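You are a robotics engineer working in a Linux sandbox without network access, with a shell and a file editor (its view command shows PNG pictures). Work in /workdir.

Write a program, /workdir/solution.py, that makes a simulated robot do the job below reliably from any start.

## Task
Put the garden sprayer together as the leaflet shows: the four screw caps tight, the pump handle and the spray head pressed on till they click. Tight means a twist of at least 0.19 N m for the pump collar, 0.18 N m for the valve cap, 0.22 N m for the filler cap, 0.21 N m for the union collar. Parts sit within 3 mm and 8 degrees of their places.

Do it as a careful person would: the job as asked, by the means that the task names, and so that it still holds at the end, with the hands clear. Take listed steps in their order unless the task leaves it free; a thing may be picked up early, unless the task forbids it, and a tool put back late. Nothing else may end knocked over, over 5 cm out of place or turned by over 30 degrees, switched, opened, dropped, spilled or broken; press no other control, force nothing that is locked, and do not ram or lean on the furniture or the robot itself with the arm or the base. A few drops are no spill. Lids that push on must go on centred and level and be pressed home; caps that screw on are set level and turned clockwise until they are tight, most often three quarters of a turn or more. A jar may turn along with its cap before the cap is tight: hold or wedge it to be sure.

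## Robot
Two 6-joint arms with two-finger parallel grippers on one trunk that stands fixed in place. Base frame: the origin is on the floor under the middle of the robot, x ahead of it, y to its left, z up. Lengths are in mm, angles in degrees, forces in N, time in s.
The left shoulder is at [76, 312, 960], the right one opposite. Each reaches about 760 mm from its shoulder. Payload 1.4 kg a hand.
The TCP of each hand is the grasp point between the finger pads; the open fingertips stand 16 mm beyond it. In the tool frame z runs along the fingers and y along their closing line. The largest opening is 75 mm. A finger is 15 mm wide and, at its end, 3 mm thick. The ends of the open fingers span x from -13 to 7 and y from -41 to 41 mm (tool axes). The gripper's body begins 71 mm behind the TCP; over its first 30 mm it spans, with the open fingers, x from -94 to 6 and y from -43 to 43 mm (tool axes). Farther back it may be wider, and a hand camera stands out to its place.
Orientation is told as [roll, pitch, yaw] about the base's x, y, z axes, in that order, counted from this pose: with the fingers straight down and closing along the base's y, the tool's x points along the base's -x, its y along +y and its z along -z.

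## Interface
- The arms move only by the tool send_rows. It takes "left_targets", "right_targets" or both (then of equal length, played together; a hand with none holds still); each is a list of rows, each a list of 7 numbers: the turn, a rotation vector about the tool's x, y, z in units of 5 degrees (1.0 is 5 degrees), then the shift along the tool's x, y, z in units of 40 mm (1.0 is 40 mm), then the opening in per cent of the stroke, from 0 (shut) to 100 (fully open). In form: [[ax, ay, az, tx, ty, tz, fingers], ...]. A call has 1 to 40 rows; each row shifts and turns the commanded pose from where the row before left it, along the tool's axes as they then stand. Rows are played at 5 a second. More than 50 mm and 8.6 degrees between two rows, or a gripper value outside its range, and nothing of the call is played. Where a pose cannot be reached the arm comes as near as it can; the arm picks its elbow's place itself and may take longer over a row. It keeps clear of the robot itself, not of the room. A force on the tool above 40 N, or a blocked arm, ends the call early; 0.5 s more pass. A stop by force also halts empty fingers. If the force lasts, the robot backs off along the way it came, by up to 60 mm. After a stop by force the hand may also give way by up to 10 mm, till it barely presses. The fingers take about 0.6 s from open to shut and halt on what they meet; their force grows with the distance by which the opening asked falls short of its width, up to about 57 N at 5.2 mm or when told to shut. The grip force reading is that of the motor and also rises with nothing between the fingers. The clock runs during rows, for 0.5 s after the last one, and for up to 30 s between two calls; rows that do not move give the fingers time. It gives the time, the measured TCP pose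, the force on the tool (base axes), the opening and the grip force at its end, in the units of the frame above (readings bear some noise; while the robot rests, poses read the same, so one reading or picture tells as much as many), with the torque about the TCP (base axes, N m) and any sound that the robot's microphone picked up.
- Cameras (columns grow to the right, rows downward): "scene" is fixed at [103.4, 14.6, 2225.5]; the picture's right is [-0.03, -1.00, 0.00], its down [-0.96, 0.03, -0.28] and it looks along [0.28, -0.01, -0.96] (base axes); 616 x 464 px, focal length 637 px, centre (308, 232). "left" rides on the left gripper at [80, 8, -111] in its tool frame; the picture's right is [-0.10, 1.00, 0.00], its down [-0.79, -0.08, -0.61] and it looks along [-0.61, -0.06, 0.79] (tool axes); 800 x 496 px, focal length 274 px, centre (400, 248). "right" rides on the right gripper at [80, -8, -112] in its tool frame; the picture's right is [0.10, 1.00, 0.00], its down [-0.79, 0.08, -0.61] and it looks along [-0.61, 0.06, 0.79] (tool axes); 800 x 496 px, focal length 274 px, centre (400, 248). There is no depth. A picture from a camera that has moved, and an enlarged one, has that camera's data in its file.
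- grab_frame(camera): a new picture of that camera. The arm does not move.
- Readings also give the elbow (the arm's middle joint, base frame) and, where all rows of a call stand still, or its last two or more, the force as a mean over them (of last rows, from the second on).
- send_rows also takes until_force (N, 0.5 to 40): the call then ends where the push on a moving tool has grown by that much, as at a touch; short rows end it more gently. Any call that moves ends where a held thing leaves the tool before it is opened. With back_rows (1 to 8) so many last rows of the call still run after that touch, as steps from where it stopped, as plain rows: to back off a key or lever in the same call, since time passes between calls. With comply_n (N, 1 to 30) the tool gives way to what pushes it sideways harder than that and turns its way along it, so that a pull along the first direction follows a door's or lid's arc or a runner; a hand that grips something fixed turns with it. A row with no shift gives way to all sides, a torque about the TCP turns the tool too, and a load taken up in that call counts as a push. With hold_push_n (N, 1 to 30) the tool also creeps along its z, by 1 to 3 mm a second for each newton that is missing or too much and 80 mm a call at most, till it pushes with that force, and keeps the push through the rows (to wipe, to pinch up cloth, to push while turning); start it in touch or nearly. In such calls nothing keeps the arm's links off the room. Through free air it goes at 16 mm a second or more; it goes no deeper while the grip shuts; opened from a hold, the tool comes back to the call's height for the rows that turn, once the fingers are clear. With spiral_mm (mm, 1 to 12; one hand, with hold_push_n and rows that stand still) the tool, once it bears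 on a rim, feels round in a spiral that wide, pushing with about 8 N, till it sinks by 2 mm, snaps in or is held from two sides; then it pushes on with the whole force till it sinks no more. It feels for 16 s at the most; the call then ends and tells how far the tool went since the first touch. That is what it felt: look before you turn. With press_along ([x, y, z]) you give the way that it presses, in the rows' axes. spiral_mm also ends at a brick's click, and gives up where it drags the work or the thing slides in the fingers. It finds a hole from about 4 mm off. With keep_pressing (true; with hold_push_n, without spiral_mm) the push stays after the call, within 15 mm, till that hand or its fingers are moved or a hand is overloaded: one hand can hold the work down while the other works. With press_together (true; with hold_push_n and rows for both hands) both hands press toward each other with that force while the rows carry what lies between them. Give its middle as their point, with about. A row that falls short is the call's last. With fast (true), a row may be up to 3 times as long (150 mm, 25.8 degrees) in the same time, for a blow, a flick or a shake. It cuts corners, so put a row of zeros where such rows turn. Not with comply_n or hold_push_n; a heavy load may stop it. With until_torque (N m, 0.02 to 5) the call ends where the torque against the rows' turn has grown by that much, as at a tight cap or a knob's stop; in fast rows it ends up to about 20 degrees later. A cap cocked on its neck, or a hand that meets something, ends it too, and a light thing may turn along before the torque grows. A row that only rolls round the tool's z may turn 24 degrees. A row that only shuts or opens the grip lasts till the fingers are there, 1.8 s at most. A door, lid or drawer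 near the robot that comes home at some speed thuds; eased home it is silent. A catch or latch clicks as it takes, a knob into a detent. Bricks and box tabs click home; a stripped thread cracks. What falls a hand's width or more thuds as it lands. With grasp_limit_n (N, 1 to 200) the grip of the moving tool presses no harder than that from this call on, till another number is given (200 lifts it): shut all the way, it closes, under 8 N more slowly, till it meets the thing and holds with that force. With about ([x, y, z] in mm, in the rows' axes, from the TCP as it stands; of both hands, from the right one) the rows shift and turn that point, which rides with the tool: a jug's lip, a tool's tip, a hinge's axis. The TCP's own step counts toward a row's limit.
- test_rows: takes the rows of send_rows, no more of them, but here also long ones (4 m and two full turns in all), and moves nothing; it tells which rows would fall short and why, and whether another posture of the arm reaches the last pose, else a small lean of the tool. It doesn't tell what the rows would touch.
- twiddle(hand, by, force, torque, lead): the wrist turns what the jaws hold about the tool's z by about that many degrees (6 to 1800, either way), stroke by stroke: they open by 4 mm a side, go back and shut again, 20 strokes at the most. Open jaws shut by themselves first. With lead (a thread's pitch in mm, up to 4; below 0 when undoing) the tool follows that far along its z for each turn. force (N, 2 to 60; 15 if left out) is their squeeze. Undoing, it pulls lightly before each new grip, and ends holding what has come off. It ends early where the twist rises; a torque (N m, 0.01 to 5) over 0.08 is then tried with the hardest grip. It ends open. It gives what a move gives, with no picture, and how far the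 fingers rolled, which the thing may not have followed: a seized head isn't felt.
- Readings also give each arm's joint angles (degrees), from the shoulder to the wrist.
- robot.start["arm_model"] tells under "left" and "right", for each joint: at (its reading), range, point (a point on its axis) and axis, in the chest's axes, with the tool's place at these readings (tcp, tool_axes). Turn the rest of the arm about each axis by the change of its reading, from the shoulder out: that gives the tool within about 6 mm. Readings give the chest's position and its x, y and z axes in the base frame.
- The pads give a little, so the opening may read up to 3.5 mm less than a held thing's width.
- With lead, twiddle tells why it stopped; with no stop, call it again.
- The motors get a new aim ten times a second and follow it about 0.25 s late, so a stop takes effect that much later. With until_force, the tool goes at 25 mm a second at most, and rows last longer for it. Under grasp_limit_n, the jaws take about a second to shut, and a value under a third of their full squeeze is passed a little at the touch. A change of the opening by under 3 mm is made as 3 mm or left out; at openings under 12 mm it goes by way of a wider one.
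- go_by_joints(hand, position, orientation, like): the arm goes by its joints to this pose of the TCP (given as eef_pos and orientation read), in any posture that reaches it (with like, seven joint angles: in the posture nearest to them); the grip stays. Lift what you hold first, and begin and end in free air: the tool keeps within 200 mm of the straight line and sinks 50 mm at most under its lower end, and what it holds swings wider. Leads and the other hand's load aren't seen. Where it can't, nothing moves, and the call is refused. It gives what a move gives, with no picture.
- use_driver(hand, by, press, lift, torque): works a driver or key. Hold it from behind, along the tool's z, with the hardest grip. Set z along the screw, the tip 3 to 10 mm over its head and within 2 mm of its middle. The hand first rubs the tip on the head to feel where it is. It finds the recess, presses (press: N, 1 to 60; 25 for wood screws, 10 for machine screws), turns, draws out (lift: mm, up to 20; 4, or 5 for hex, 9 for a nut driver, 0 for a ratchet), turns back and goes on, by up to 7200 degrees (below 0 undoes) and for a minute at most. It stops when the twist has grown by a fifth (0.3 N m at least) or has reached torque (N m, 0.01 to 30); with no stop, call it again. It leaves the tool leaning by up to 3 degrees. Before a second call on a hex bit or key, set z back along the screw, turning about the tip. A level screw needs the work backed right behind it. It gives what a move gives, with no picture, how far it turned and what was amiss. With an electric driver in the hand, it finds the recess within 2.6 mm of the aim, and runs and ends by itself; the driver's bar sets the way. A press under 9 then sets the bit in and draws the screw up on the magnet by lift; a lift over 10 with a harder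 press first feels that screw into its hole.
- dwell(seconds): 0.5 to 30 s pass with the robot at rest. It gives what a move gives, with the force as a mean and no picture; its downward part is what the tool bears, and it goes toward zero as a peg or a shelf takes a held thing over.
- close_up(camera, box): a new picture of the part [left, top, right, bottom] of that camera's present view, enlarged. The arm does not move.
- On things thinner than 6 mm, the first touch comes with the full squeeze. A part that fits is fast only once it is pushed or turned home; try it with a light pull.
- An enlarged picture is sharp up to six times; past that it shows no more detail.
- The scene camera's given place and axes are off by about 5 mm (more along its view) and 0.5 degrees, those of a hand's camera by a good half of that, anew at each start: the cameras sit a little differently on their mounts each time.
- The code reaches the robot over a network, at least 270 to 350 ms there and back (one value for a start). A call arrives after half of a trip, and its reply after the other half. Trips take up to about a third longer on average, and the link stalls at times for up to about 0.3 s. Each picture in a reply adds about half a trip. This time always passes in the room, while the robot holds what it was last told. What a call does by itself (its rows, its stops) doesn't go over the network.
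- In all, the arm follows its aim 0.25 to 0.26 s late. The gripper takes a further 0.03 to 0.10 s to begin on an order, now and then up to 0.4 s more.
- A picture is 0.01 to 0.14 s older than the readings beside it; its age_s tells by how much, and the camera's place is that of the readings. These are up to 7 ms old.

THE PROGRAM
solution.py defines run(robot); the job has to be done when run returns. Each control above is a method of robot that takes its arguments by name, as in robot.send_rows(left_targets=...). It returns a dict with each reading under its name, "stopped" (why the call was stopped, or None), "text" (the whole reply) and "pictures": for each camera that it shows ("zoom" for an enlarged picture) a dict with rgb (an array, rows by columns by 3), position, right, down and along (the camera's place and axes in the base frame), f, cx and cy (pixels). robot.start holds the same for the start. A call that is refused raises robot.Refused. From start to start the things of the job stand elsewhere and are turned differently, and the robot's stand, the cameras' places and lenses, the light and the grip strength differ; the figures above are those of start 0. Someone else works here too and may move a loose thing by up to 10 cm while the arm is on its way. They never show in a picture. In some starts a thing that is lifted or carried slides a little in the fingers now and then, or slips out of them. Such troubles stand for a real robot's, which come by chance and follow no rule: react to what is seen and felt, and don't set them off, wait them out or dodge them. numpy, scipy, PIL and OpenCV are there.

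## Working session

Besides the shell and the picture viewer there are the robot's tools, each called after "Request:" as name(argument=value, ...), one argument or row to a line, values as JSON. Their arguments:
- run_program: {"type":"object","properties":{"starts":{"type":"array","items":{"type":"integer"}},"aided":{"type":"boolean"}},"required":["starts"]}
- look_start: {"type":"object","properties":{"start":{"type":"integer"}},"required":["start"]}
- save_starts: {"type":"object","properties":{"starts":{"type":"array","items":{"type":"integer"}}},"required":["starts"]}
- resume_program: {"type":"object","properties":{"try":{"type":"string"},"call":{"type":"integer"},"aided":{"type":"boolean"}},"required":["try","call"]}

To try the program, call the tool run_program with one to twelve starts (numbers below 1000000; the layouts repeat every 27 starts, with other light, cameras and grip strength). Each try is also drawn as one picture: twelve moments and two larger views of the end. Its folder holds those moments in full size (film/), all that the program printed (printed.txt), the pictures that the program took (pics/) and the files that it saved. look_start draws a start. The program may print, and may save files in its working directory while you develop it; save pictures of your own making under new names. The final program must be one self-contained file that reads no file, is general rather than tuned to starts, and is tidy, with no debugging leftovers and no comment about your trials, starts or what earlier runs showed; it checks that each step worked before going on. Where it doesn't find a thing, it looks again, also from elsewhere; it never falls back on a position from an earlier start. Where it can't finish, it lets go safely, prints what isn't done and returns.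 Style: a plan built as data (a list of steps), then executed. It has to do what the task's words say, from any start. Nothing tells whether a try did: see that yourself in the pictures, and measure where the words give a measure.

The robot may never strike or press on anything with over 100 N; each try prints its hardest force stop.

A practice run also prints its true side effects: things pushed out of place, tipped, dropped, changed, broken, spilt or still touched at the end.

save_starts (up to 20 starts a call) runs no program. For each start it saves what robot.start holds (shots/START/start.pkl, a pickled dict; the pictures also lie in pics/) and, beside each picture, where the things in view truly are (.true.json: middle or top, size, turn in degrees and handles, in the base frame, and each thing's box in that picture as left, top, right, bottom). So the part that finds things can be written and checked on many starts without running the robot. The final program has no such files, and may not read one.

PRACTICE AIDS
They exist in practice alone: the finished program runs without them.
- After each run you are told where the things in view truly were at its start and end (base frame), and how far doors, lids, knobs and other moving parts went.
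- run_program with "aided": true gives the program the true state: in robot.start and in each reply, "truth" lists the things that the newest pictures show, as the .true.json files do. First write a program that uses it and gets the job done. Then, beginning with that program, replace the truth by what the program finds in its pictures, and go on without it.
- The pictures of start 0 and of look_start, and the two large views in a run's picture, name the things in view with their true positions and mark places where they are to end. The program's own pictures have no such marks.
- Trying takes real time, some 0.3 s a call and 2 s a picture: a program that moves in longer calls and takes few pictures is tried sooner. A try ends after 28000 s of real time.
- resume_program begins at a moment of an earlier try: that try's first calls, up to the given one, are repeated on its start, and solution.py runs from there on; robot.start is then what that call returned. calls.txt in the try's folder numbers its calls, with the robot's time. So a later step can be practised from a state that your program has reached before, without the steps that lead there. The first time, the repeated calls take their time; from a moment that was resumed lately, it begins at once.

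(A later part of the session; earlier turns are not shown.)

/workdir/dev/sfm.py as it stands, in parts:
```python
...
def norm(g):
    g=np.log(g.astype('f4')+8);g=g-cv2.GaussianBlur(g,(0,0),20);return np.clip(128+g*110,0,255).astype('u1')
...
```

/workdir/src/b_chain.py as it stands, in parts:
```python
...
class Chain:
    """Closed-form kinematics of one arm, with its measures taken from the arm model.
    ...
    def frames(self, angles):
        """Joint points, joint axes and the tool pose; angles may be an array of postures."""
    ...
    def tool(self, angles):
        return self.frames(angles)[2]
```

```bash
cd /workdir; cat src/h_cell.py src/j_grasp.py src/k_skill.py src/hooks.py
```

```text
from g_arm import *
from scipy.spatial.distance import cdist
from hooks import log, draw  #D

# --------------------------------------------------------------------------------------
# The workcell: both arms at the bench, the room that they have, and what they see
# --------------------------------------------------------------------------------------


def search(view, things, ways, members):
    """Finds things from far off. The members (the view, or the things) move in the given ways."""
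    random = np.random.default_rng(0)
    sign = -1 if view in members else 1
    edges = [Edges(view, thing, things, 14) for thing in things if thing.crisp]
    centre = view.eye if view in members else np.array([0, 0, BOARD])
    guesses = random.normal(size=(4000, ways.shape[1])) * 1.1
    for blur, keep, jitter in ((7, 60, 0.25), (3.5, 20, 0.1), (2, 2, 0)):
        scores = likeness(view, edges, moves_of(sign * guesses @ ways.T, centre), blur)
        best = guesses[np.argsort(0.002 * np.sum(guesses ** 2, 1) - scores)[:keep]]
        guesses = np.vstack([best] + [best + jitter * random.normal(size=best.shape) * random.random((keep, 1))
                                      for _ in range(1500 // keep)])
    move = moves_of(best[:1] @ ways.T, centre)[0]
    for member in members:
        member.pose = move @ member.pose


def find_bench(robot):
    """Where the tank stands in the base frame, from the scene camera."""
    picture = robot.start["pictures"]["scene"]
    for _ in range(3):
        best = 0.0, None
        for x, y in ((x, y) for y in (-70, 60, -200, 190) for x in (540, 440, 640)):
            things = make_bench()
            view = View(picture, shifted(camera_pose(picture), [-x, -y, 0]))
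            search(view, things, twists(view.eye, [40, 50, 0], 0), [view])
            fit = Fit([view], things, [([view], twists(view.eye, 10, 0.5))], (12, 6), step=4)
            best = max(best, (fit.support()[0], view), key=lambda found: found[0])
            if best[0] > 0.7:
                break
        if best[0] > 0.35:
            centre = np.array([0, 0, TANK_TOP])
            return (apply(camera_pose(picture) @ inv(best[1].pose), centre) - centre) * [1, 1, 0]
        picture = robot.grab_frame(camera="scene")["pictures"]["scene"]
    raise Trouble("the sprayer's bench isn't in sight")


class Cell:
    def __init__(self, robot):
        origin = find_bench(robot)
        self.bench = make_bench()
        self.surroundings = make_surroundings(origin)
        self.parts = {name: Part(name) for name in OUTLINES}
        self.arms = [Arm(robot, side, origin) for side in ("left", "right")]
        self.unseen = Thing("unseen", [block((-260, 200), (-480, 480), (TABLE, 905))], crisp=False)
        self.random = np.random.default_rng(1)

    def other(self, arm):
        return self.arms[arm is self.arms[0]]

    def things(self, *without):
        return self.bench + [p for p in self.parts.values() if p.state != "lost" and p not in without]

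    # ---- room to move

    def clearance(self, arm, postures, opening=None, load=None, without=(), alone=False, enough=25.0):
        """The room that an arm has in each of the postures, with a load (part, pose in the hand)."""
        postures = np.atleast_2d(postures)
        balls = arm.balls(postures, arm.opening if opening is None else opening)
        if load:
            skin = apply(load[1], load[0].skin[::1 + len(load[0].skin) // 150])
            tools = arm.tools(postures)
            skin = skin @ np.swapaxes(tools[:, :3, :3], 1, 2) + tools[:, None, :3, 3]
            balls = np.concatenate([np.pad(skin, ((0, 0), (0, 0), (0, 1))), balls], 1)
            without = (*without, load[0])
        centres, radii = balls[..., :3].reshape(-1, 3), balls[..., 3].ravel()
        room = radii + enough
        for thing in self.things(*without) + [self.unseen] * bool(self.unseen):
            room = np.minimum(room, thing.distance(centres, radii + enough))
        hand = np.tile(np.arange(balls.shape[1]) < balls.shape[1] - 11, len(balls))
        room[hand] = np.minimum(room[hand], self.surroundings.distance(centres[hand], radii[hand] + enough))
        room = room - radii
        if not alone:
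            other = self.other(arm)
            theirs = other.balls(other.angles[None], other.opening)[0]
            near = np.nonzero(cdist(centres, theirs[-60:, :3]).min(1) < 160)[0]
            apart = (cdist(centres[near], theirs[:, :3]) - theirs[:, 3]).min(1) - radii[near]
            room[near] = np.minimum(room[near], apart - 12)
        return room.reshape(len(postures), -1).min(1)

    def between(self, arm, a, b, pace):
        """Postures from a to b along a straight line of the joints, pace mm apart at the most."""
        tools = arm.chain.tool(np.linspace(a, b, 9))
        length = sum(max(distance, 3 * turn) for distance, turn in map(gap, tools, tools[1:]))
        return np.linspace(a, b, 2 + int(length / pace))[1:]

    def route(self, arm, goal, margin):
        """Corners of a way through free air to a posture, or None."""
        load = (arm.load, arm.in_hand) if arm.load else None
        ends = np.array([arm.angles, goal])
        at_ends = self.clearance(arm, ends, load=load, enough=margin + 1)

        def free(a, b):
            way = self.between(arm, a, b, 12.0)
            away = np.abs(way[:, None] - ends).max(2)
            needed = np.minimum(margin, np.min(at_ends - 1 + 0.8 * away, axis=1))
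            return all((self.clearance(arm, way[i::3], load=load, enough=margin + 1) >= needed[i::3]).all()
                       for i in range(min(3, len(way))))

        if free(*ends):
            return [goal]
        trees = [[[ends[0]]], [[goal]]]
        low, high = arm.chain.limits[:, 0] + 6, arm.chain.limits[:, 1] - 6
        low[2] = 12
        for attempt in range(400):
            grown, facing = trees[attempt % 2], trees[1 - attempt % 2]
            stem = grown[self.random.integers(len(grown))] if attempt > 20 else grown[0]
            shift = self.random.normal(size=3) * 40 + UP * self.random.uniform(0, 120)
            tip = arm.posture(shifted(arm.tools(stem[-1]), shift))
            tip += self.random.random() * (ends[1 - attempt % 2] - tip) * 0.4 * (attempt % 4 > 1)
            tip = np.clip(tip + self.random.normal(size=6) * min(attempt, 60) / 4, low, high)
            if not free(stem[-1], tip):
                continue
            grown.append(stem + [tip])
            for branch in sorted(facing, key=lambda way: np.abs(way[-1] - tip).max())[:2]:
                if free(tip, branch[-1]):
                    corners = (grown[-1] + branch[::-1])[::-1 if attempt % 2 else 1]
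                    for i in range(len(corners) - 2, 0, -1):
                        if free(corners[i - 1], corners[i + 1]):
                            del corners[i]
                    return corners[1:]
        return None

    def travel(self, arm, tool, margin=15.0, opening=None):
        """Moves an arm through free air to a pose; the fingers go to the opening at its end."""
        arm.nudge = np.eye(4)
        for _ in range(3):
            corners = self.route(arm, arm.posture(tool), margin)
            if corners is None:
                raise Trouble(f"the {arm.side} arm has no free way")
            postures = []
            for a, b in zip([arm.angles] + corners, corners):
                count = len(self.between(arm, a, b, 18.0 if arm.load else 26.0)) + 1
                shares = (1 - np.cos(np.linspace(0, np.pi, count + 1)[1:])) / 2
                postures += list(a + shares[:, None] * (b - a)) + [b]
            openings = [arm.asked] * (len(postures) - 1) + [arm.asked if opening is None else opening] * 2
            stopped = arm.play(postures + postures[-1:], openings)
            log("travel", arm.side, len(corners), len(postures), np.round(gap(arm.tool, tool), 2), stopped)  #D
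            if not stopped and gap(arm.tool, tool)[0] < 10:
                return
        raise Trouble(f"the {arm.side} arm doesn't get where it should")

    # ---- seeing

    def viewpoint(self, arm, target, cost, room=25.0, keep_off=None, sights=None, distances=(220, 400)):
        """A tool pose from which the arm's camera sees the target, with the least cost.

        The cost is a function of the directions of sight, the distances and the postures.
        """
        count, random = 3000, self.random
        bearing, dip = random.uniform(-np.pi, np.pi, count), np.radians(random.uniform(5, 85, count))
        sight = np.column_stack([np.cos(dip) * np.cos(bearing), np.cos(dip) * np.sin(bearing), -np.sin(dip)])
        side = np.column_stack([-np.sin(bearing), np.cos(bearing), 0 * dip])
        cameras = np.stack([side, np.cross(sight, side), sight], -1)
        cameras = (cameras @ rot(np.outer(random.uniform(-0.9, 0.9, count), UP))
                   @ rot(np.column_stack([random.uniform(-0.55, -0.3, count), random.uniform(-0.3, 0.3, count), 0 * dip])))
        distance = random.uniform(*distances, count)
        tools = np.tile(np.eye(4), (count, 1, 1))
        tools[:, :3, :3], tools[:, :3, 3] = cameras, target - sight * distance[:, None]
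        tools = tools @ inv(arm.mount)
        postures, slack = arm.postures(tools)
        costs = cost(sight, distance, postures) + np.abs(postures - arm.angles).max(1) / 300
        sights = np.array([target]) if sights is None else sights
        hiding = self.things() + self.other(arm).blinds() if keep_off is None else keep_off[1]
        best = 0.0, None
        for batch in np.array_split([i for i in np.argsort(costs) if slack[i] > 8][:400], 20):
            if not len(batch):
                break
            for i in batch[self.clearance(arm, postures[batch], alone=keep_off is not None, enough=room + 1) > room]:
                if keep_off and self.nearest(arm, postures[i], keep_off[0]) < room + 10:
                    continue
                eye = (tools[i] @ arm.mount)[:3, 3]
                near = sights + 12 * unit(eye - sights)
                seen = 1 - np.any([thing.hides(eye, near) for thing in hiding], axis=0).mean()
                best = max(best, (seen - costs[i] / 4 + 100, tools[i]), key=lambda found: found[0])
                if seen == 1:
                    return best[1]
        return best[1]

    def nearest(self, arm, posture, balls):
        mine = arm.balls(posture[None], arm.opening)[0]
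        return (cdist(mine[:, :3], balls[:, :3]) - balls[:, 3] - mine[:, 3:]).min()

    def observe(self, shots, free=(), reaches=(3.0, 1.5, 0.8), learn=True):
        """Takes pictures and fits the cameras and the free things, given with their ways, to them.

        A shot is an arm and the (point, field) of each of its pictures.
        """
        views, freedoms = {}, [([thing], ways) for thing, ways in free]
        for arm, frames in shots:
            views[arm] = [arm.look(point, field, self.other(arm).blinds()) for point, field in frames]
            freedoms.append((views[arm] + [arm.load] * bool(arm.load), arm.calibration.doubt(arm.angles)))
        shown = self.bench + [p for p in self.parts.values() if p.state == "fitted" and p.known]
        shown += [thing for thing, _ in free if thing not in shown]
        fit = Fit(sum(views.values(), []), shown, freedoms, reaches, [t for t in self.things() if t not in shown])
        for arm, (view, *_) in views.items():
            if learn:
                arm.calibration.learn(arm.angles, view.pose, fit.knowledge(view))
            arm.locate(view.pose)
            if arm.load:
                arm.in_hand = inv(arm.tool) @ arm.load.pose
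        draw(fit)  #D
        return fit

    def calibrate(self, arm):
        """Finds the camera on the hand by the fingers, and the arm at the bench by a few views."""
        middle, seen = np.array([20.0, 0, 830]), []
        for attempt in range(9):
            def cost(sight, distance, postures):
                novelty = sum(np.exp(-np.sum((postures - old)[:, 3:] ** 2, 1) / 2500) for old in seen)
                return novelty + np.abs(sight[:, 2] + 0.75) + np.abs(distance - 330) / 300 + np.maximum(0.4 - sight[:, 0], 0)
            room = 25 if seen else 45
            self.travel(arm, self.viewpoint(arm, middle, cost, room), room - 5, STROKE)
            if not arm.calibration.mount_sights:
                self.find_fingers(arm)
            view = arm.look(middle, 420, self.other(arm).blinds())
            ways = arm.calibration.doubt(arm.angles)
            search(view, self.bench, ways, [view])
            Fit([view], self.bench, [([view], ways / 2)], (8, 4))
            fit = Fit([view], self.bench, [([view], ways)], (2, 1.2))
            log("calibrate", arm.side, fit.support(), np.round(gap(view.pose, arm.camera), 2))  #D
            draw(fit)  #D
            if fit.support()[0] > 0.5:
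                arm.calibration.learn(arm.angles, view.pose, fit.knowledge(view))
                seen.append(arm.angles)
            if len(seen) >= 4 and arm.calibration.mount_sights:
                log(arm.calibration.values)  #D
                return
        raise Trouble(f"the {arm.side} hand's camera doesn't find the bench")

    def find_fingers(self, arm):
        view = arm.look(apply(arm.tool, [0, 0, -15]), 110)
        view.pose, view.blinds = arm.calibration.given_mount, []
        fingers = finger_outline(arm.opening)
        fit = Fit([view], [fingers], [([view], twists(view.eye, 3.0, 0.3))], (7, 3, 1.5, 0.8), step=3)
        log("fingers", fit.support(), view.eye - arm.calibration.given_mount[:3, 3])  #D
        if fit.support()[0] > 0.75:
            knowledge = fit.knowledge(view)
            scatter = np.array([0.7] * 3 + [0.005] * 3) ** 2
            arm.calibration.learn_mount(view.pose, np.linalg.solve(np.eye(6) + knowledge * scatter, knowledge))
            arm.mount = view.pose
from h_cell import *

# --------------------------------------------------------------------------------------
# Choosing grasps
# --------------------------------------------------------------------------------------

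# The cylinders by which a part may be held: radius, lower and upper end.
GRIPS = {
    "sieve": [(17.1, 34.3, 43)], "seal": [(20.3, 0, 12)], "pin": [(3, 6, 47)], "dip tube": [(11, 86.8, 99)],
    "spring": [(6.2, 0, 19.7)], "barrel": [(22.9, 84.2, 92.8)], "riser": [(5.5, 14, 61)],
    "rod": [(4.9, 95, 139)], "bush": [(18.9, 8.3, 17)], "filler cap": [(21.95, 0, 22.7)],
    "valve cap": [(15.9, 0, 25)], "union collar": [(16.45, 0, 31.4)], "pump collar": [(28.85, 0, 41.8)],
    "handle": [(21.95, 19.1, 26.1)], "head": [(13, 0, 39), (6.05, 15, 50)],
}
TILTS = (-120, -105, -90, -75, -60, -45, -30, -15, 0, 10, 20, 28, 35, 42, 50, 60, 70, 80, 90, 105, 120, 135)
YAWS = np.arange(0, 360, 10.0)


def spun(degrees):
    """Turns about z, as an array of poses."""
    poses = np.tile(np.eye(4), (np.size(degrees), 1, 1))
    poses[:, :3, :3] = rot(np.outer(np.radians(degrees), UP))
    return poses


class Grasp:
    """Poses of the tool on a part that differ only by their turn round the cylinder that is held."""

    def __init__(self, zone, radius, low, high, tilt, height, depth):
        axes = tool_axes(0, tilt)
        self.tools = zone @ spun(YAWS) @ pose(UP * height - depth * axes[:, 2], axes)
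        self.width, self.tilt, self.point = 2 * radius, tilt, apply(zone, UP * height)
        line = np.arange(low, high, 0.5) - height
        x, z = line * axes[2, 0], depth + line * axes[2, 2]
        pad = (z < 15) & (z > -12) & (x < 7) & (x > np.minimum(z - 21, -6))
        self.touch = 0.5 * pad.sum()
        self.cost = 6 / max(min(self.touch, 16), 0.1) + abs(tilt - 28) / 100 + (depth - 8) / 20
        self.label = (tilt, round(height, 1), depth, self.touch)  #D


def grasps_of(part):
    grasps = []
    for zone, (radius, low, high) in zip((np.eye(4), NOZZLE_PLACE), GRIPS[part.name]):
        heights = high + np.array([5, 3.5, 2, 0, -2, -4, -7, -11, -16, -24, -32])
        grasps += [Grasp(zone, radius, low, high, tilt, height, depth) for tilt in TILTS
                   for height in heights[heights > low + 2]
                   for depth in ((8, 11, 13.5) if abs(tilt) >= 45 and radius < 14 else (8,))]
    return sorted((grasp for grasp in grasps if grasp.touch >= 4.5), key=lambda grasp: grasp.cost)


class Stop:
    """How an arm takes a part from a pose or leaves it there."""

    def __init__(self, arm, tool, opening, back, cost):
        self.arm, self.tool, self.opening, self.back, self.cost = arm, tool, opening, back, cost


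class Planner:
    def __init__(self, cell):
        self.cell = cell

    def stops(self, arm, part, place, tools, width, rise):
        """The Stop (or None) for each of the tool poses, with the part resting at the place."""
        stops = [None] * len(tools)
        postures, slack = arm.postures(tools)
        slack = np.minimum(slack, arm.postures(shifted(tools, UP * rise))[1])
        keep = np.nonzero((slack > 4) & (tools[:, 2, 2] < 0.3))[0]
        before, part.pose = part.pose, place
        for play in (6.0, 3.5):
            opening = min(width + 2 * play, STROKE)

            def room(indices, shift, without=()):
                at, spare = arm.postures(shifted(tools[indices], np.zeros(3)) + pose_shifts(shift))
                found = self.cell.clearance(arm, at, opening, None, without, alone=True, enough=14.0)
                return np.where(spare > 3, found, -1)

            if not len(keep):
                break
            rooms = room(keep, np.zeros(3))
            fits = keep[rooms > 1.0]
            rooms = rooms[rooms > 1.0]
            for share in (0.4, 1.0) if len(fits) else ():
                rooms = np.minimum(rooms, room(fits, UP * rise * share, [part]))
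            for lift in (0.6, 0.0, 10.0):
                open_ = np.array([stops[i] is None for i in fits], bool) & (rooms > 1.0)
                if not open_.any():
                    break
                indices, least = fits[open_], rooms[open_]
                backs = 45 * unit(lift * UP - tools[indices, :3, 2])
                for share in (0.12, 0.3, 0.5, 0.75):
                    least = np.minimum(least, room(indices, backs * share))
                far = room(indices, backs)
                for i, back, near, end in zip(indices, backs, least, far):
                    if near > 1.0 and end > 3:
                        cost = (0.8 / min(near, 4) + 3 / min(slack[i], 25) + 1 / min(end, 12) + 0.6 / play
                                + abs(postures[i, 4]) / 300 + abs(postures[i, 5]) / 600)
                        stops[i] = Stop(arm, tools[i], opening, back, cost)
            keep = np.array([i for i in keep if stops[i] is None], int)
        part.pose = before
        return stops

    def transfer(self, part, start, goal, rises, turns=YAWS, arms=None):
        """The best grasp with its stops for taking a part from start to goal, or None."""
        best, state = (np.inf, None), part.state
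        part.state = "loose"
        for grasp in grasps_of(part):
            for arm in arms or self.cell.arms:
                if grasp.cost + 1.15 > best[0]:
                    break
                goals = goal @ grasp.tools if part.round else (goal @ spun(turns)[:, None] @ grasp.tools).reshape(-1, 4, 4)
                if min(arm.postures(tools)[1].max() for tools in (goals, start @ grasp.tools)) < 4:
                    continue
                picks = self.stops(arm, part, start, start @ grasp.tools, grasp.width, rises[0])
                if not any(picks):
                    continue
                puts = self.stops(arm, part, goal, goals, grasp.width, rises[1])
                pairs = ([(min(filter(None, s), key=lambda stop: stop.cost, default=None) for s in (picks, puts))]
                         if part.round else zip(picks * len(turns), puts))
                for pick, put in pairs:
                    if pick and put and grasp.cost + pick.cost + put.cost < best[0]:
                        best = grasp.cost + pick.cost + put.cost, (grasp, pick, put)
        part.state = state
        return best[1]


def pose_shifts(shifts):
    """What must be added to poses to shift them."""
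    added = np.zeros(np.shape(shifts)[:-1] + (4, 4))
    added[..., :3, 3] = shifts
    return added
from j_grasp import *

# --------------------------------------------------------------------------------------
# Skills
# --------------------------------------------------------------------------------------


def upright(x, y, z):
    return pose([x, y, z])


class Fitter:
    def __init__(self, robot):
        self.cell = Cell(robot)
        self.planner = Planner(self.cell)

    def park(self, arm):
        """Takes an arm out of the way, to above its own base."""
        if arm.tool[2, 3] < 960 or np.linalg.norm(arm.tool[:2, 3]) < 330:
            outward = 1 if arm.side == "left" else -1
            self.cell.travel(arm, arm.tools(np.array([outward * 15.0, -5, 100, 60, 0, 0])))

    def pick(self, part, grasp, stop, squeeze, rise):
        cell, arm = self.cell, stop.arm
        hold = inv(part.pose) @ stop.tool
        cell.travel(arm, shifted(stop.tool, stop.back), opening=stop.opening)
        for share, spread in ((0.35, 3.0), (0.0, 1.0)):
            free = [(part, twists(part.centre, [spread, spread, 0.3], [0.5, 0.5, 0]))]
            before = part.pose
            fit = cell.observe([(arm, [(None, None), (part.centre, 2.6 * part.size)])], free, (2 * spread, 1.5, 0.8))
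            log("  look", part.name, fit.support(part), part.pose[:3, 3] - before[:3, 3], "nudge", gap(arm.nudge @ arm.tool, arm.tool))  #D
            goal = shifted(part.pose @ hold, share * stop.back)
            arm.slide(goal, 5.0)
            arm.settle(goal)
        log("  at grasp", gap(arm.tool, goal))  #D
        arm.grip(0, grasp_limit_n=squeeze)
        log("  gripped", arm.opening, "of", grasp.width, arm.heard[-300:])  #D
        arm.load, arm.in_hand, part.state = part, inv(arm.tool) @ part.pose, "held"
        log("  lift", arm.slide(shifted(arm.tool, UP * rise), 6.0), arm.opening)  #D
        before = arm.in_hand
        fit = cell.observe([(arm, [(part.centre, 2.6 * part.size)])], [(part, self.slips(arm))], learn=False)
        log("  held", fit.support(part), twist_between(before, arm.in_hand) * [1, 1, 1, 57, 57, 57])  #D

    def slips(self, arm, scale=1.0):
        """The ways in which a held part may have moved in the fingers."""
        pads = apply(arm.tool, [0, 0, 8])
        return twists(pads, np.array([1.5, 0.4, 1.5]) * scale, np.array([1.2, 3, 1.2]) * scale, arm.tool)

    def post_watcher(self, arm, tools, target, part):
        """Takes the other arm to where it sees the target from the side while this one works."""
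        cell, watcher = self.cell, self.cell.other(arm)
        postures = arm.postures(tools)[0]
        busy = arm.balls(postures, STROKE).reshape(-1, 4)
        across = unit(tools[0][:3, 1] * [1, 1, 0])

        def cost(sight, distance, postures):
            return 1.5 * (1 - np.abs(sight @ across)) + np.abs(sight[:, 2] + 0.4) + distance / 600

        hiding = cell.things(part) + arm.blinds(postures[0], arm.opening)
        sights = target + np.array([[0, 0, 6], [0, 0, 18], [12, 0, 6], [-12, 0, 6], [0, 12, 6], [0, -12, 6]])
        cell.travel(watcher, cell.viewpoint(watcher, target, cost, keep_off=(busy, hiding), sights=sights))
        return watcher

    def line_up(self, arm, watcher, goal, mouth, guides=()):
        """Brings the held part to a pose, by both cameras."""
        part = arm.load
        for attempt in range(6):
            shots = [(a, [(mouth + UP * 12, 75)] + [(mouth, 260)] * (attempt == 0)) for a in (arm, watcher)]
            free = [(part, self.slips(arm, 1.0 if attempt == 0 else 0.4))] + [(g, ways) for g, ways in guides]
            fit = self.cell.observe(shots, free, learn=attempt == 0)
            target = goal()
            lean = swing(part.axis, target[:3, 2])
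            miss = target[:3, 3] - part.pose[:3, 3]
            log("  line up", fit.support(part), miss, np.degrees(lean), np.sqrt(np.diag(fit.doubt(part, part.pose[:3, 3])))[:3])  #D
            wanted = shifted(turned(arm.tool, lean, part.pose[:3, 3]), miss)
            if np.linalg.norm(miss[:2]) < 0.45 and np.degrees(np.linalg.norm(lean)) < 0.6:
                return wanted
            arm.slide(wanted, 4.0)
            arm.settle(wanted, 0.25)
        return wanted
"""Development only: logging and overlays."""
import time, numpy as np, cv2, os
np.set_printoptions(precision=2, suppress=True, linewidth=220, legacy='1.25')
S=dict(t0=time.time(),n=0,calls=0,f=None,draw=True)
def log(*a):
    if S['f'] is None: S['f']=open('log.txt','a')
    print('[%4.0f %3.0f c%d]'%(time.time()-S['t0'],time.process_time(),S['calls']),*[round(x,2) if isinstance(x,float) else x for x in a],file=S['f'],flush=True)
def draw(fit,tag=''):
    if not S['draw']: return
    ims=[]
    for v in fit.views:
        im=(255*(v.rgb/255.)**.75).astype('u1')
        for g,h in zip(fit.groups,fit.hits):
            if g.view is v:
                for p,k in zip(g.pixels.astype(int),h): im[max(p[1]-1,0):p[1]+1,max(p[0]-1,0):p[0]+1]=(0,255,0) if k else (255,0,255)
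        ims.append(cv2.resize(im,(800,496)))
    ims+=[0*ims[0]]*(len(ims)%2 if len(ims)>1 else 0)
    im=ims[0] if len(ims)==1 else np.vstack([np.hstack(ims[i:i+2]) for i in range(0,len(ims),2)])
    os.makedirs('dbg',exist_ok=True);S['n']+=1
    cv2.imwrite('dbg/%03d.jpg'%S['n'],im[...,::-1],[cv2.IMWRITE_JPEG_QUALITY,88]);log('  pic',S['n'],tag)
class Counted:
    def __init__(s,r): s.r=r;s.start=r.start;s.Refused=r.Refused
    def __getattr__(s,n):
        f=getattr(s.r,n)
        def g(**k):
            S['calls']+=1;r=f(**k);S['last']=r;return r
        return g
    def __getstate__(s): return {}
    def __setstate__(s,d): pass
```

```bash
cd /workdir; cat solution.py; echo ------; cat dev/exp1.py; echo -----; cat dev/fake.py; echo ----; cat mont.py; echo ---; cat dev/viz.py
```

```text
import sys; sys.path.insert(0,'/workdir/dev')
from rb import *
def run(robot):
    arms={h:A(robot,h) for h in('left','right')};rng=np.random.default_rng(3);log=[]
    q={}
    for h,a in arms.items():
        a.joint(pose([380,330*(1 if h=='left' else -1),1000],tool_axes(0,28)) if h=='left' else pose([520,-400,1050],tool_axes(-10,40)),3);q[h]=a.c.angles(a.cmd)
    q0={h:q[h].copy() for h in q}
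    def go(d,n,rest):
        rows={}
        for h,a in arms.items():
            q1=q[h]+d[h];P=a.c.tool(np.linspace(q[h],q1,n+1)[1:]);q[h]=q1
            rows[h+'_targets']=a.rows(list(P)+[P[-1]]*rest)
        r=robot.send_rows(**rows)
        log.append(dict(n=n,rest=rest,t=r['time_s'],**{h:(q[h].copy(),a.c.angles(readpose(r,h)),r[h+'_joint angles'],r[h+'_contact_force'],r[h+'_moment']) for h,a in arms.items()}))
    both=lambda v:{h:np.array(v,float) for h in arms}
    go(both([0]*6),1,0)
    for s in(1,-1):
        go(both([2*s]*6),3,0);go(both([0]*6),1,0);go(both([0]*6),1,15)
        for k in range(12): go(both([-.2*s]*6),1,0)
    for k in range(90):
        sc=rng.choice([.15,.3,.6,1.2,2.5])
        go({h:rng.normal(size=6)*sc*[.6,.7,1,1,1,1]-.2*(q[h]-q0[h]) for h in arms},int(rng.choice([2,2,3,8])),int(rng.choice([0,1,1,4])))
    pickle.dump(log,open('log.pkl','wb'))
------
import sys,pickle; sys.path.insert(0,'/workdir/src')
from k_skill import *
import hooks
NAME={'sieve':'filler sieve','seal':'neck seal','pin':'valve pin','spring':'valve spring','barrel':'pump barrel','riser':'brass riser','rod':'piston rod','bush':'guide bush','handle':'pump handle','head':'spray head'}
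def save(f,tag): pickle.dump(f,open(f'state_{tag}.pkl','wb'));log('SAVED',tag)
def run(robot):
    robot=hooks.Counted(robot)
    f=Fitter(robot);c=f.cell
    for a in c.arms: c.calibrate(a)
    tr={t['name']:t for t in robot.start['truth']};tank=np.array(tr['piston rod']['centre'])-[60,195,0];tank[2]=0
    for n,p in c.parts.items():
        t=tr[NAME.get(n,n)];p.state='loose';p.pose=pose(np.array(t['centre'])-tank-p.middle)
        if n!='head': p.pose[2,3]=762
    c.unseen=None
    save(f,'cal')
    for name,neck,seat,entry in(('sieve','filler',818.7,34.3),('seal','pump',852,3),('dip tube','union',768.2,86.8)):
        part=c.parts[name];goal=pose([*NECKS[neck],seat]);rise=45 if name=='dip tube' else 25
        grasp,pick,put=f.planner.transfer(part,part.pose,goal,(rise,entry+25));arm=pick.arm
        log(name,arm.side,grasp.label,pick.cost,put.cost,arm.posture(pick.tool),arm.posture(put.tool))
        f.park(c.other(arm))
        f.pick(part,grasp,pick,12,rise)
        over=shifted(put.tool,UP*(entry+4));mouth=goal[:3,3]+UP*entry
        c.travel(arm,shifted(over,UP*18))
        w=f.post_watcher(arm,np.array([over,put.tool,shifted(put.tool,put.back)]),mouth,part)
        arm.slide(over,5)
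        T=f.line_up(arm,w,lambda:shifted(goal,UP*(entry+4)),mouth)
        save(f,name.split()[0])
        down=shifted(T,-UP*(entry+4))
        log('  down',arm.slide(down,4,until_force=10),(arm.tool-down)[:3,3],arm.force,arm.heard[-400:])
        c.observe([(a,[(mouth+UP*5,75)]) for a in(arm,w)],[(part,f.slips(arm))],learn=False);log('  in',part.pose[:3,3]-goal[:3,3],part.axis)
        arm.load=None;part.state='fitted';arm.grip(put.opening);log(arm.heard[-200:]);arm.slide(shifted(arm.tool,put.back),6)
        c.observe([(a,[(mouth+UP*5,75)]) for a in(arm,w)],[(part,twists(mouth,1.5,[2,2,0]))],learn=False);log('  left',part.pose[:3,3]-goal[:3,3],part.axis)
        part.known=True
    save(f,'end')
-----
"""A kinematic stand-in for the robot with black pictures, to catch plain errors."""
import sys,pickle,json;sys.path.insert(0,'/workdir/src')
from g_arm import *
class Fake:
    Refused=type('Refused',(Exception,),{})
    def __init__(s,n):
        s.start=pickle.load(open(f'/workdir/shots/{n}/start.pkl','rb'));s.r=dict(s.start,stopped=None,text='')
        T={}
        for k in('scene','left','right'):
            j=json.load(open(f'/workdir/shots/{n}/pics/000_{k}.true.json'))
            for t in(j if isinstance(j,list) else j['things']):T[t['name']]=t
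        s.start['truth']=list(T.values())
    def send_rows(s,**k):
        for h in('left','right'):
            if h+'_targets' in k:
                T=pose(s.r[h+'_eef_pos'],Rotation.from_euler('xyz',s.r[h+'_orientation'],degrees=True).as_matrix()@TOOL_DOWN)
                assert len(k[h+'_targets'])<=40
                for r in k[h+'_targets']:
                    r=np.array(r);assert np.linalg.norm(r[3:6])*40<50 and np.linalg.norm(r[:3])*5<8.6
                    T=T@pose(r[3:6]*40,rot(np.radians(r[:3]*5)))
                s.r[h+'_eef_pos']=T[:3,3];s.r[h+'_orientation']=Rotation.from_matrix(T[:3,:3]@TOOL_DOWN).as_euler('xyz',degrees=True);s.r[h+'_gripper_width']=r[6]*.75
        return dict(s.r)
    def grab_frame(s,camera): p=dict(s.start['pictures'][camera]);p['rgb']=0*p['rgb'];return dict(pictures={camera:p})
    def close_up(s,camera,box):
        p=dict(s.start['pictures'][camera]);z=p['rgb'].shape[1]/(box[2]-box[0]);p.update(rgb=0*p['rgb'],f=p['f']*z,cx=(p['cx']-box[0])*z,cy=(p['cy']-box[1])*z);return dict(pictures={'zoom':p})
if __name__=='__main__':
    import os;os.makedirs('/tmp/fk',exist_ok=True);os.chdir('/tmp/fk');os.system('rm -f log.txt');sys.path.insert(0,'/workdir')
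    import solution,hooks,d_fit;hooks.S['draw']=False
    Arm.BANDS=np.zeros(6);d_fit.Fit.support=lambda s,*a,**k:(.9,100)
    solution.run(Fake(int(sys.argv[1])))
----
import sys
from PIL import Image, ImageDraw
def mont(files,out,cols=2,scale=1.0,labels=None):
    ims=[Image.open(f).convert('RGB') if isinstance(f,str) else Image.fromarray(f) for f in files]
    ims=[i.resize((int(i.width*scale),int(i.height*scale)),Image.LANCZOS) for i in ims]
    w=max(i.width for i in ims);h=max(i.height for i in ims)
    rows=(len(ims)+cols-1)//cols
    M=Image.new('RGB',(w*cols,h*rows))
    for k,i in enumerate(ims):
        M.paste(i,((k%cols)*w,(k//cols)*h))
        if labels: ImageDraw.Draw(M).text(((k%cols)*w+3,(k//cols)*h+3),str(labels[k]),fill=(255,255,0))
    M.save(out)
if __name__=='__main__':
    out=sys.argv[1];cols=int(sys.argv[2]);sc=float(sys.argv[3])
    mont(sys.argv[4:],out,cols,sc,[f.split('/')[-1] if len(set(x.split('/')[-1] for x in sys.argv[4:]))>1 else f for f in sys.argv[4:]])
---
import sys; sys.path.insert(0,'/workdir/src'); sys.path.insert(0,'/workdir')
from d_fit import *
from PIL import Image
from mont import mont
def overlay(view,things,others=(),up=1,step=5,hits=None):
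    im=cv2.resize(view.rgb,None,fx=up,fy=up,interpolation=cv2.INTER_CUBIC)
    for t in things:
        g=Edges(view,t,list(things)+list(others),step,2000)
        for p,k in zip(g.pixels,g.kinds):
            u,v=(p*up).astype(int)
            im[v,u]=[(0,255,0),(255,0,255),(255,0,0)][k]
            if up>1: im[v:v+2,u:u+2]=im[v,u]
    return im
def gridview(view,origin,ex,ey,xr,yr,S=10,major=10,minor=None):
    """the picture resampled on a plane, with a mm grid"""
    U,V=np.meshgrid(np.arange(xr[0]*S,xr[1]*S)/S,np.arange(yr[1]*S,yr[0]*S,-1)/S)
    P=np.asarray(origin)+U[...,None]*np.asarray(ex,float)+V[...,None]*np.asarray(ey,float)
    uv=view.project(P)[0].astype('f4')-.5
    im=cv2.remap(view.rgb,uv,None,cv2.INTER_CUBIC)
    im=(255*(im/255.)**.7).astype('u1');o=im.copy()
    for x in np.arange(np.ceil(xr[0]/major)*major,xr[1],major):
        X=int((x-xr[0])*S);cv2.line(o,(X,0),(X,o.shape[0]),(0,255,255),1);cv2.putText(im,'%g'%x,(X+2,10),0,.35,(255,255,0))
    for y in np.arange(np.ceil(yr[0]/major)*major,yr[1],major):
        Y=int((yr[1]-y)*S);cv2.line(o,(0,Y),(o.shape[1],Y),(0,255,255),1);cv2.putText(im,'%g'%y,(2,Y-2),0,.35,(255,255,0))
    return cv2.addWeighted(im,.75,o,.25,0)

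Printed=lambda l,n:Lines(l,n,PRINTED)
```

```bash
cd /workdir; cat > dev/fr1.py <<'E'
import pickle,numpy as np
np.set_printoptions(precision=3,suppress=True,linewidth=220)
L=pickle.load(open('/workdir/runs/008_start1/log.pkl','rb'))
for h in('left','right'):
    c=np.array([l[h][0] for l in L]);r=np.array([l[h][1] for l in L]);ja=np.array([l[h][2] for l in L])
    print(h, c[0], ja[0])
    for k in range(0,32):
        print(k,L[k]['n'],L[k]['rest'],(c[k]-c[0]),(r[k]-r[0]),ja[k]-ja[0])
E
python dev/fr1.py; python -c "import matplotlib; print(matplotlib.__version__)"
```

```text
left [ 6.099 -5.278 92.99  64.423 -2.859  5.389] [ -6.1  -5.1   0.  106.5  51.4  87.6  -5.9]
0 1 0 [0. 0. 0. 0. 0. 0.] [0. 0. 0. 0. 0. 0.] [0. 0. 0. 0. 0. 0. 0.]
1 3 0 [2. 2. 2. 2. 2. 2.] [1.846 1.688 2.253 0.653 1.139 0.822] [-1.9  1.7  0.   2.2  0.7  1.1 -0.8]
2 1 0 [2. 2. 2. 2. 2. 2.] [1.857 1.712 2.257 0.714 1.208 0.929] [-1.9  1.7  0.   2.2  0.8  1.2 -0.9]
3 1 15 [2. 2. 2. 2. 2. 2.] [1.882 1.674 2.361 0.648 1.198 0.953] [-1.9  1.7  0.   2.2  0.8  1.2 -0.9]
4 1 0 [1.8 1.8 1.8 1.8 1.8 1.8] [1.622 1.581 2.355 0.647 1.209 0.892] [-1.6  1.6  0.   2.2  0.7  1.2 -0.9]
5 1 0 [1.6 1.6 1.6 1.6 1.6 1.6] [1.538 1.634 1.843 0.707 1.195 0.795] [-1.6  1.6  0.   1.8  0.8  1.1 -0.9]
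6 1 0 [1.4 1.4 1.4 1.4 1.4 1.4] [1.411 1.603 1.643 0.742 1.143 0.852] [-1.5  1.6  0.   1.6  0.8  1.  -0.9]
7 1 0 [1.2 1.2 1.2 1.2 1.2 1.2] [1.369 1.205 1.574 0.725 0.962 0.88 ] [-1.4  1.3  0.   1.5  0.7  1.  -0.9]
8 1 0 [1. 1. 1. 1. 1. 1.] [1.035 1.101 1.375 0.729 0.94  0.833] [-1.   1.1  0.   1.3  0.7  1.  -0.8]
9 1 0 [0.8 0.8 0.8 0.8 0.8 0.8] [0.717 0.706 1.407 0.383 1.007 0.689] [-0.8  0.7  0.   1.3  0.4  0.9 -0.7]
10 1 0 [0.6 0.6 0.6 0.6 0.6 0.6] [0.672 0.722 0.802 0.321 0.548 0.612] [-0.7  0.7  0.   0.7  0.4  0.6 -0.6]
11 1 0 [0.4 0.4 0.4 0.4 0.4 0.4] [0.302 0.538 0.706 0.297 0.588 0.442] [-0.3  0.6  0.   0.6  0.3  0.6 -0.5]
12 1 0 [0.2 0.2 0.2 0.2 0.2 0.2] [0.228 0.276 0.46  0.151 0.146 0.34 ] [-0.2  0.3  0.   0.4  0.2  0.2 -0.3]
13 1 0 [-0. -0. -0. -0. -0. -0.] [-0.18   0.002  0.492 -0.311  0.165  0.117] [ 0.2  0.1  0.   0.3 -0.2  0.1 -0.1]
14 1 0 [-0.2 -0.2 -0.2 -0.2 -0.2 -0.2] [-0.157 -0.11   0.209 -0.475 -0.26   0.018] [ 0.2 -0.1  0.   0.1 -0.4 -0.3  0. ]
15 1 0 [-0.4 -0.4 -0.4 -0.4 -0.4 -0.4] [-0.27  -0.34  -0.131 -0.585 -0.487 -0.471] [ 0.2 -0.4  0.  -0.1 -0.6 -0.5  0.5]
16 3 0 [-2.4 -2.4 -2.4 -2.4 -2.4 -2.4] [-2.29  -2.239 -1.858 -2.67  -2.395 -2.293] [ 2.2 -2.2  0.  -2.  -2.6 -2.5  2.3]
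17 1 0 [-2.4 -2.4 -2.4 -2.4 -2.4 -2.4] [-2.25  -2.241 -2.164 -2.56  -2.474 -2.351] [ 2.2 -2.2  0.  -2.2 -2.6 -2.6  2.3]
18 1 15 [-2.4 -2.4 -2.4 -2.4 -2.4 -2.4] [-2.248 -2.276 -2.186 -2.603 -2.481 -2.354] [ 2.2 -2.3  0.  -2.2 -2.6 -2.6  2.3]
19 1 0 [-2.2 -2.2 -2.2 -2.2 -2.2 -2.2] [-1.949 -2.173 -2.063 -2.716 -2.63  -2.266] [ 1.9 -2.1  0.  -2.2 -2.6 -2.7  2.3]
20 1 0 [-2. -2. -2. -2. -2. -2.] [-1.84  -2.158 -1.48  -2.612 -2.591 -2.229] [ 1.8 -2.2  0.  -1.5 -2.6 -2.6  2.2]
21 1 0 [-1.8 -1.8 -1.8 -1.8 -1.8 -1.8] [-1.692 -1.862 -1.44  -2.651 -2.543 -2.26 ] [ 1.6 -1.8  0.  -1.6 -2.5 -2.6  2.2]
22 1 0 [-1.6 -1.6 -1.6 -1.6 -1.6 -1.6] [-1.658 -1.7   -1.5   -2.558 -2.449 -2.224] [ 1.6 -1.7  0.  -1.6 -2.5 -2.5  2.2]
23 1 0 [-1.4 -1.4 -1.4 -1.4 -1.4 -1.4] [-1.335 -1.555 -1.33  -2.564 -2.496 -2.107] [ 1.3 -1.6  0.  -1.4 -2.5 -2.5  2.1]
24 1 0 [-1.2 -1.2 -1.2 -1.2 -1.2 -1.2] [-1.122 -1.477 -0.947 -2.53  -2.324 -1.991] [ 1.1 -1.5  0.  -1.  -2.5 -2.4  1.9]
25 1 0 [-1. -1. -1. -1. -1. -1.] [-0.942 -0.92  -0.979 -2.264 -2.063 -1.805] [ 0.9 -0.9  0.  -1.  -2.2 -2.   1.9]
26 1 0 [-0.8 -0.8 -0.8 -0.8 -0.8 -0.8] [-0.884 -0.883 -0.675 -2.029 -1.651 -1.731] [ 0.8 -0.9  0.  -0.7 -2.  -1.7  1.7]
27 1 0 [-0.6 -0.6 -0.6 -0.6 -0.6 -0.6] [-0.553 -0.766 -0.44  -1.983 -1.54  -1.515] [ 0.5 -0.8  0.  -0.5 -2.  -1.6  1.6]
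28 1 0 [-0.4 -0.4 -0.4 -0.4 -0.4 -0.4] [-0.635 -0.453 -0.391 -1.582 -1.039 -1.553] [ 0.6 -0.5  0.  -0.4 -1.6 -1.1  1.5]
29 1 0 [-0.2 -0.2 -0.2 -0.2 -0.2 -0.2] [-0.21  -0.384 -0.021 -1.516 -1.01  -1.336] [ 0.2 -0.4  0.  -0.1 -1.5 -1.1  1.3]
30 1 0 [0. 0. 0. 0. 0. 0.] [ 0.088 -0.117  0.11  -1.501 -1.067 -0.794] [-0.1 -0.2  0.   0.1 -1.5 -1.1  0.8]
31 2 1 [-3.833  0.732 -1.419 -1.132 -0.539 -5.05 ] [-3.893  0.644 -1.05  -1.442 -1.017 -5.074] [ 3.8  0.6  0.  -1.1 -1.4 -1.1  5. ]
right [-12.681  18.406  59.709  61.916   1.723  -2.055] [-12.6  17.9   0.   74.1  48.6  88.7  -2.5]
0 1 0 [0. 0. 0. 0. 0. 0.] [0. 0. 0. 0. 0. 0.] [0. 0. 0. 0. 0. 0. 0.]
1 3 0 [2. 2. 2. 2. 2. 2.] [1.904 2.212 1.352 0.95  1.606 1.981] [ 2.   2.2  0.   1.5  0.8 -1.5  2. ]
2 1 0 [2. 2. 2. 2. 2. 2.] [1.945 2.246 1.383 0.98  1.625 2.096] [ 2.   2.2  0.   1.5  0.9 -1.6  2.1]
3 1 15 [2. 2. 2. 2. 2. 2.] [1.955 2.267 1.63  1.009 1.76  2.186] [ 2.   2.2  0.   1.8  0.9 -1.8  2.1]
4 1 0 [1.8 1.8 1.8 1.8 1.8 1.8] [1.711 2.227 1.295 0.987 1.788 2.151] [ 1.7  2.2  0.   1.4  1.  -1.8  2.1]
5 1 0 [1.6 1.6 1.6 1.6 1.6 1.6] [1.534 2.188 1.084 1.04  1.833 2.089] [ 1.6  2.1  0.   1.2  0.9 -1.8  2.1]
6 1 0 [1.4 1.4 1.4 1.4 1.4 1.4] [1.238 2.171 0.965 1.076 1.832 2.092] [ 1.3  2.1  0.   1.2  0.9 -1.8  2.1]
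7 1 0 [1.2 1.2 1.2 1.2 1.2 1.2] [1.004 1.958 0.741 0.917 1.814 1.987] [ 1.1  1.9  0.   0.8  0.9 -1.7  2. ]
8 1 0 [1. 1. 1. 1. 1. 1.] [0.794 1.7   0.424 0.887 1.667 2.063] [ 0.8  1.7  0.   0.4  0.9 -1.7  2. ]
9 1 0 [0.8 0.8 0.8 0.8 0.8 0.8] [0.782 1.504 0.281 0.936 1.555 1.815] [ 0.8  1.5  0.   0.4  0.9 -1.5  1.8]
10 1 0 [0.6 0.6 0.6 0.6 0.6 0.6] [ 0.515  1.463 -0.305  0.97   1.524  1.608] [ 0.6  1.4  0.  -0.1  0.9 -1.5  1.6]
11 1 0 [0.4 0.4 0.4 0.4 0.4 0.4] [ 0.179  1.194 -0.206  0.746  1.475  1.426] [ 0.3  1.2  0.  -0.1  0.7 -1.4  1.4]
12 1 0 [0.2 0.2 0.2 0.2 0.2 0.2] [ 0.13   0.914 -0.42   0.44   1.069  1.086] [ 0.2  0.8  0.  -0.2  0.3 -1.1  1. ]
13 1 0 [ 0.  0. -0. -0. -0.  0.] [-0.154  0.907 -0.898  0.328  1.026  0.8  ] [-0.1  0.8  0.  -0.7  0.2 -1.   0.8]
14 1 0 [-0.2 -0.2 -0.2 -0.2 -0.2 -0.2] [-0.362  0.797 -1.048  0.185  0.871  0.649] [-0.3  0.8  0.  -1.   0.2 -0.9  0.6]
15 1 0 [-0.4 -0.4 -0.4 -0.4 -0.4 -0.4] [-0.588  0.44  -1.043 -0.165  0.769  0.342] [-0.5  0.5  0.  -1.  -0.1 -0.7  0.3]
16 3 0 [-2.4 -2.4 -2.4 -2.4 -2.4 -2.4] [-2.384 -1.665 -3.181 -1.827 -1.61  -1.406] [-2.3 -1.7  0.  -3.1 -1.9  1.6 -1.5]
17 1 0 [-2.4 -2.4 -2.4 -2.4 -2.4 -2.4] [-2.436 -1.639 -3.261 -1.773 -1.501 -1.511] [-2.3 -1.7  0.  -3.1 -1.9  1.6 -1.5]
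18 1 15 [-2.4 -2.4 -2.4 -2.4 -2.4 -2.4] [-2.389 -1.657 -3.317 -1.806 -1.627 -1.472] [-2.4 -1.7  0.  -3.2 -1.9  1.6 -1.5]
19 1 0 [-2.2 -2.2 -2.2 -2.2 -2.2 -2.2] [-2.195 -1.772 -2.471 -2.231 -1.616 -1.427] [-2.2 -1.8  0.  -2.4 -2.2  1.6 -1.5]
20 1 0 [-2. -2. -2. -2. -2. -2.] [-2.144 -1.633 -2.728 -2.105 -1.553 -1.392] [-2.1 -1.7  0.  -2.5 -2.2  1.5 -1.4]
21 1 0 [-1.8 -1.8 -1.8 -1.8 -1.8 -1.8] [-1.926 -1.407 -2.462 -2.186 -1.464 -1.338] [-1.9 -1.4  0.  -2.4 -2.2  1.5 -1.4]
22 1 0 [-1.6 -1.6 -1.6 -1.6 -1.6 -1.6] [-1.839 -1.253 -2.369 -2.128 -1.304 -1.437] [-1.8 -1.3  0.  -2.2 -2.2  1.4 -1.4]
23 1 0 [-1.4 -1.4 -1.4 -1.4 -1.4 -1.4] [-1.717 -1.224 -1.832 -2.176 -1.266 -1.242] [-1.7 -1.3  0.  -1.7 -2.2  1.3 -1.2]
24 1 0 [-1.2 -1.2 -1.2 -1.2 -1.2 -1.2] [-1.529 -1.209 -1.373 -2.126 -0.961 -1.212] [-1.5 -1.2  0.  -1.3 -2.2  1.  -1.2]
25 1 0 [-1. -1. -1. -1. -1. -1.] [-1.123 -0.706 -1.476 -2.01  -1.043 -0.877] [-1.1 -0.7  0.  -1.4 -2.   1.  -0.9]
26 1 0 [-0.8 -0.8 -0.8 -0.8 -0.8 -0.8] [-0.946 -0.321 -1.751 -1.605 -0.962 -0.702] [-0.9 -0.4  0.  -1.6 -1.7  1.  -0.7]
27 1 0 [-0.6 -0.6 -0.6 -0.6 -0.6 -0.6] [-0.741 -0.352 -1.344 -1.667 -0.751 -0.641] [-0.7 -0.4  0.  -1.3 -1.7  0.8 -0.7]
28 1 0 [-0.4 -0.4 -0.4 -0.4 -0.4 -0.4] [-0.495 -0.068 -1.251 -1.52  -0.512 -0.41 ] [-0.4 -0.2  0.  -1.1 -1.6  0.6 -0.4]
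29 1 0 [-0.2 -0.2 -0.2 -0.2 -0.2 -0.2] [-0.366 -0.126 -0.638 -1.452 -0.327  0.107] [-0.3 -0.1  0.  -0.6 -1.5  0.3  0. ]
30 1 0 [ 0.  0.  0.  0. -0.  0.] [-0.162  0.437 -0.668 -0.974 -0.072  0.072] [-0.1  0.4  0.  -0.6 -1.   0.1  0.1]
31 2 1 [-0.348 -1.514  8.307  0.564 -0.882 -0.703] [-0.616 -0.735  7.514 -0.173 -0.111  0.102] [-0.5 -0.7  0.   7.5 -0.2  0.2  0.1]Traceback (most recent call last):
  File "<string>", line 1, in <module>
    import matplotlib; print(matplotlib.__version__)
    ^^^^^^^^^^^^^^^^^
ModuleNotFoundError: No module named 'matplotlib'
```

```bash
cd /workdir; cat > dev/fr2.py <<'E'
import pickle,numpy as np,sys
sys.path.insert(0,'/workdir/src')
from b_chain import *
np.set_printoptions(precision=2,suppress=True,linewidth=220)
L=pickle.load(open('/workdir/runs/008_start1/log.pkl','rb'))
st=pickle.load(open('/workdir/shots/1/start.pkl','rb'))
D={}
for h in('left','right'):
    ch=Chain(st['arm_model'][h],np.array(st['chest position'],float))
    c=np.array([l[h][0] for l in L]);r=np.array([l[h][1] for l in L]);ja=np.array([l[h][2] for l in L])[:,ch.JOINTS]
    P=ch.frames(c)[0][:,4];rad=np.hypot(*(P-ch.base)[:,:2].T)
    e=np.radians(r-c)[:,0]*rad
    mv=np.r_[0,np.linalg.norm(np.diff(ch.tool(c)[:,:3,3],axis=0),axis=1)]
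    d1=np.r_[0,np.radians(np.diff(c[:,0]))]*rad
    s=np.sign([np.corrcoef(r[:,j],ja[:,j])[0,1] for j in range(6)])
    print(h,'r-ja std',(r-s*ja).std(0),'e std',e.std(),'lag1',np.corrcoef(e[32:],e[31:-1])[0,1],'corr with sign',np.corrcoef(e[31:],np.sign(d1[31:]))[0,1])
    D[h]=e,mv,d1
    n=np.array([l['n'] for l in L]);rest=np.array([l['rest'] for l in L])
    k=np.arange(len(L))>30
    for v in(2,3,8): print(' n',v,e[k&(n==v)].std())
    for v in(0,1,4): print(' rest',v,e[k&(rest==v)].std())
    for a,b in((0,4),(4,8),(8,16),(16,99)): m=k&(mv>=a)&(mv<b);print(' mv',a,b,m.sum(),e[m].std())
    print(np.sort(e[k]-e[k].mean()))
print(np.corrcoef(D['left'][0],D['right'][0]))
E
python dev/fr2.py
```

```text
left r-ja std [0.04 0.05 0.05 0.06 0.05 0.04] e std 0.6523148265698319 lag1 0.5086176344568428 corr with sign -0.35663995950826644
 n 2 0.6573432823356415
 n 3 0.6788027948753439
 n 8 0.5281223984626189
 rest 0 0.6666404984860532
 rest 1 0.6137564943971072
 rest 4 0.6425668186046604
 mv 0 4 21 0.671132405508641
 mv 4 8 24 0.6658065892384532
 mv 8 16 26 0.6199115343184163
 mv 16 99 19 0.5333849683166647
[-1.76 -1.55 -1.42 -1.21 -1.12 -1.1  -1.03 -0.97 -0.79 -0.79 -0.73 -0.72 -0.7  -0.65 -0.62 -0.62 -0.6  -0.56 -0.53 -0.52 -0.52 -0.49 -0.48 -0.41 -0.36 -0.29 -0.29 -0.29 -0.29 -0.25 -0.23 -0.18 -0.17 -0.17 -0.17 -0.16
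 -0.16 -0.11 -0.1  -0.09 -0.08 -0.06 -0.    0.    0.06  0.06  0.09  0.12  0.17  0.18  0.18  0.19  0.2   0.2   0.2   0.21  0.21  0.23  0.26  0.28  0.35  0.41  0.43  0.43  0.44  0.46  0.46  0.46  0.53  0.54  0.58  0.63
  0.64  0.65  0.66  0.68  0.68  0.7   0.71  0.72  0.73  0.75  0.81  0.82  0.83  0.88  0.94  1.09  1.2   1.26]
right r-ja std [0.03 0.05 0.07 0.07 0.05 0.04] e std 0.6409349083573695 lag1 0.18118076065577082 corr with sign -0.4407236535658167
 n 2 0.4899667402339488
 n 3 0.5890906080959862
 n 8 0.47993378070935877
 rest 0 0.5597380651988205
 rest 1 0.4808136430373496
 rest 4 0.5181194600779603
 mv 0 4 11 0.40566151697296643
 mv 4 8 28 0.6433795624009637
 mv 8 16 24 0.45540530242710836
 mv 16 99 27 0.4420044350906122
[-1.42 -1.2  -1.18 -0.93 -0.84 -0.7  -0.69 -0.67 -0.65 -0.6  -0.57 -0.56 -0.53 -0.51 -0.5  -0.49 -0.46 -0.41 -0.4  -0.37 -0.35 -0.34 -0.34 -0.34 -0.32 -0.32 -0.29 -0.27 -0.26 -0.25 -0.23 -0.23 -0.21 -0.21 -0.19 -0.18
 -0.13 -0.11 -0.09 -0.08 -0.07 -0.06 -0.04 -0.01 -0.01 -0.    0.02  0.03  0.03  0.05  0.06  0.09  0.12  0.13  0.13  0.16  0.16  0.19  0.2   0.21  0.23  0.25  0.26  0.27  0.28  0.32  0.35  0.37  0.38  0.39  0.4   0.41
  0.44  0.49  0.51  0.52  0.62  0.63  0.67  0.69  0.7   0.71  0.74  0.76  0.79  0.8   0.94  0.98  1.06  1.08]
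[[ 1.   -0.33]
 [-0.33  1.  ]]
```

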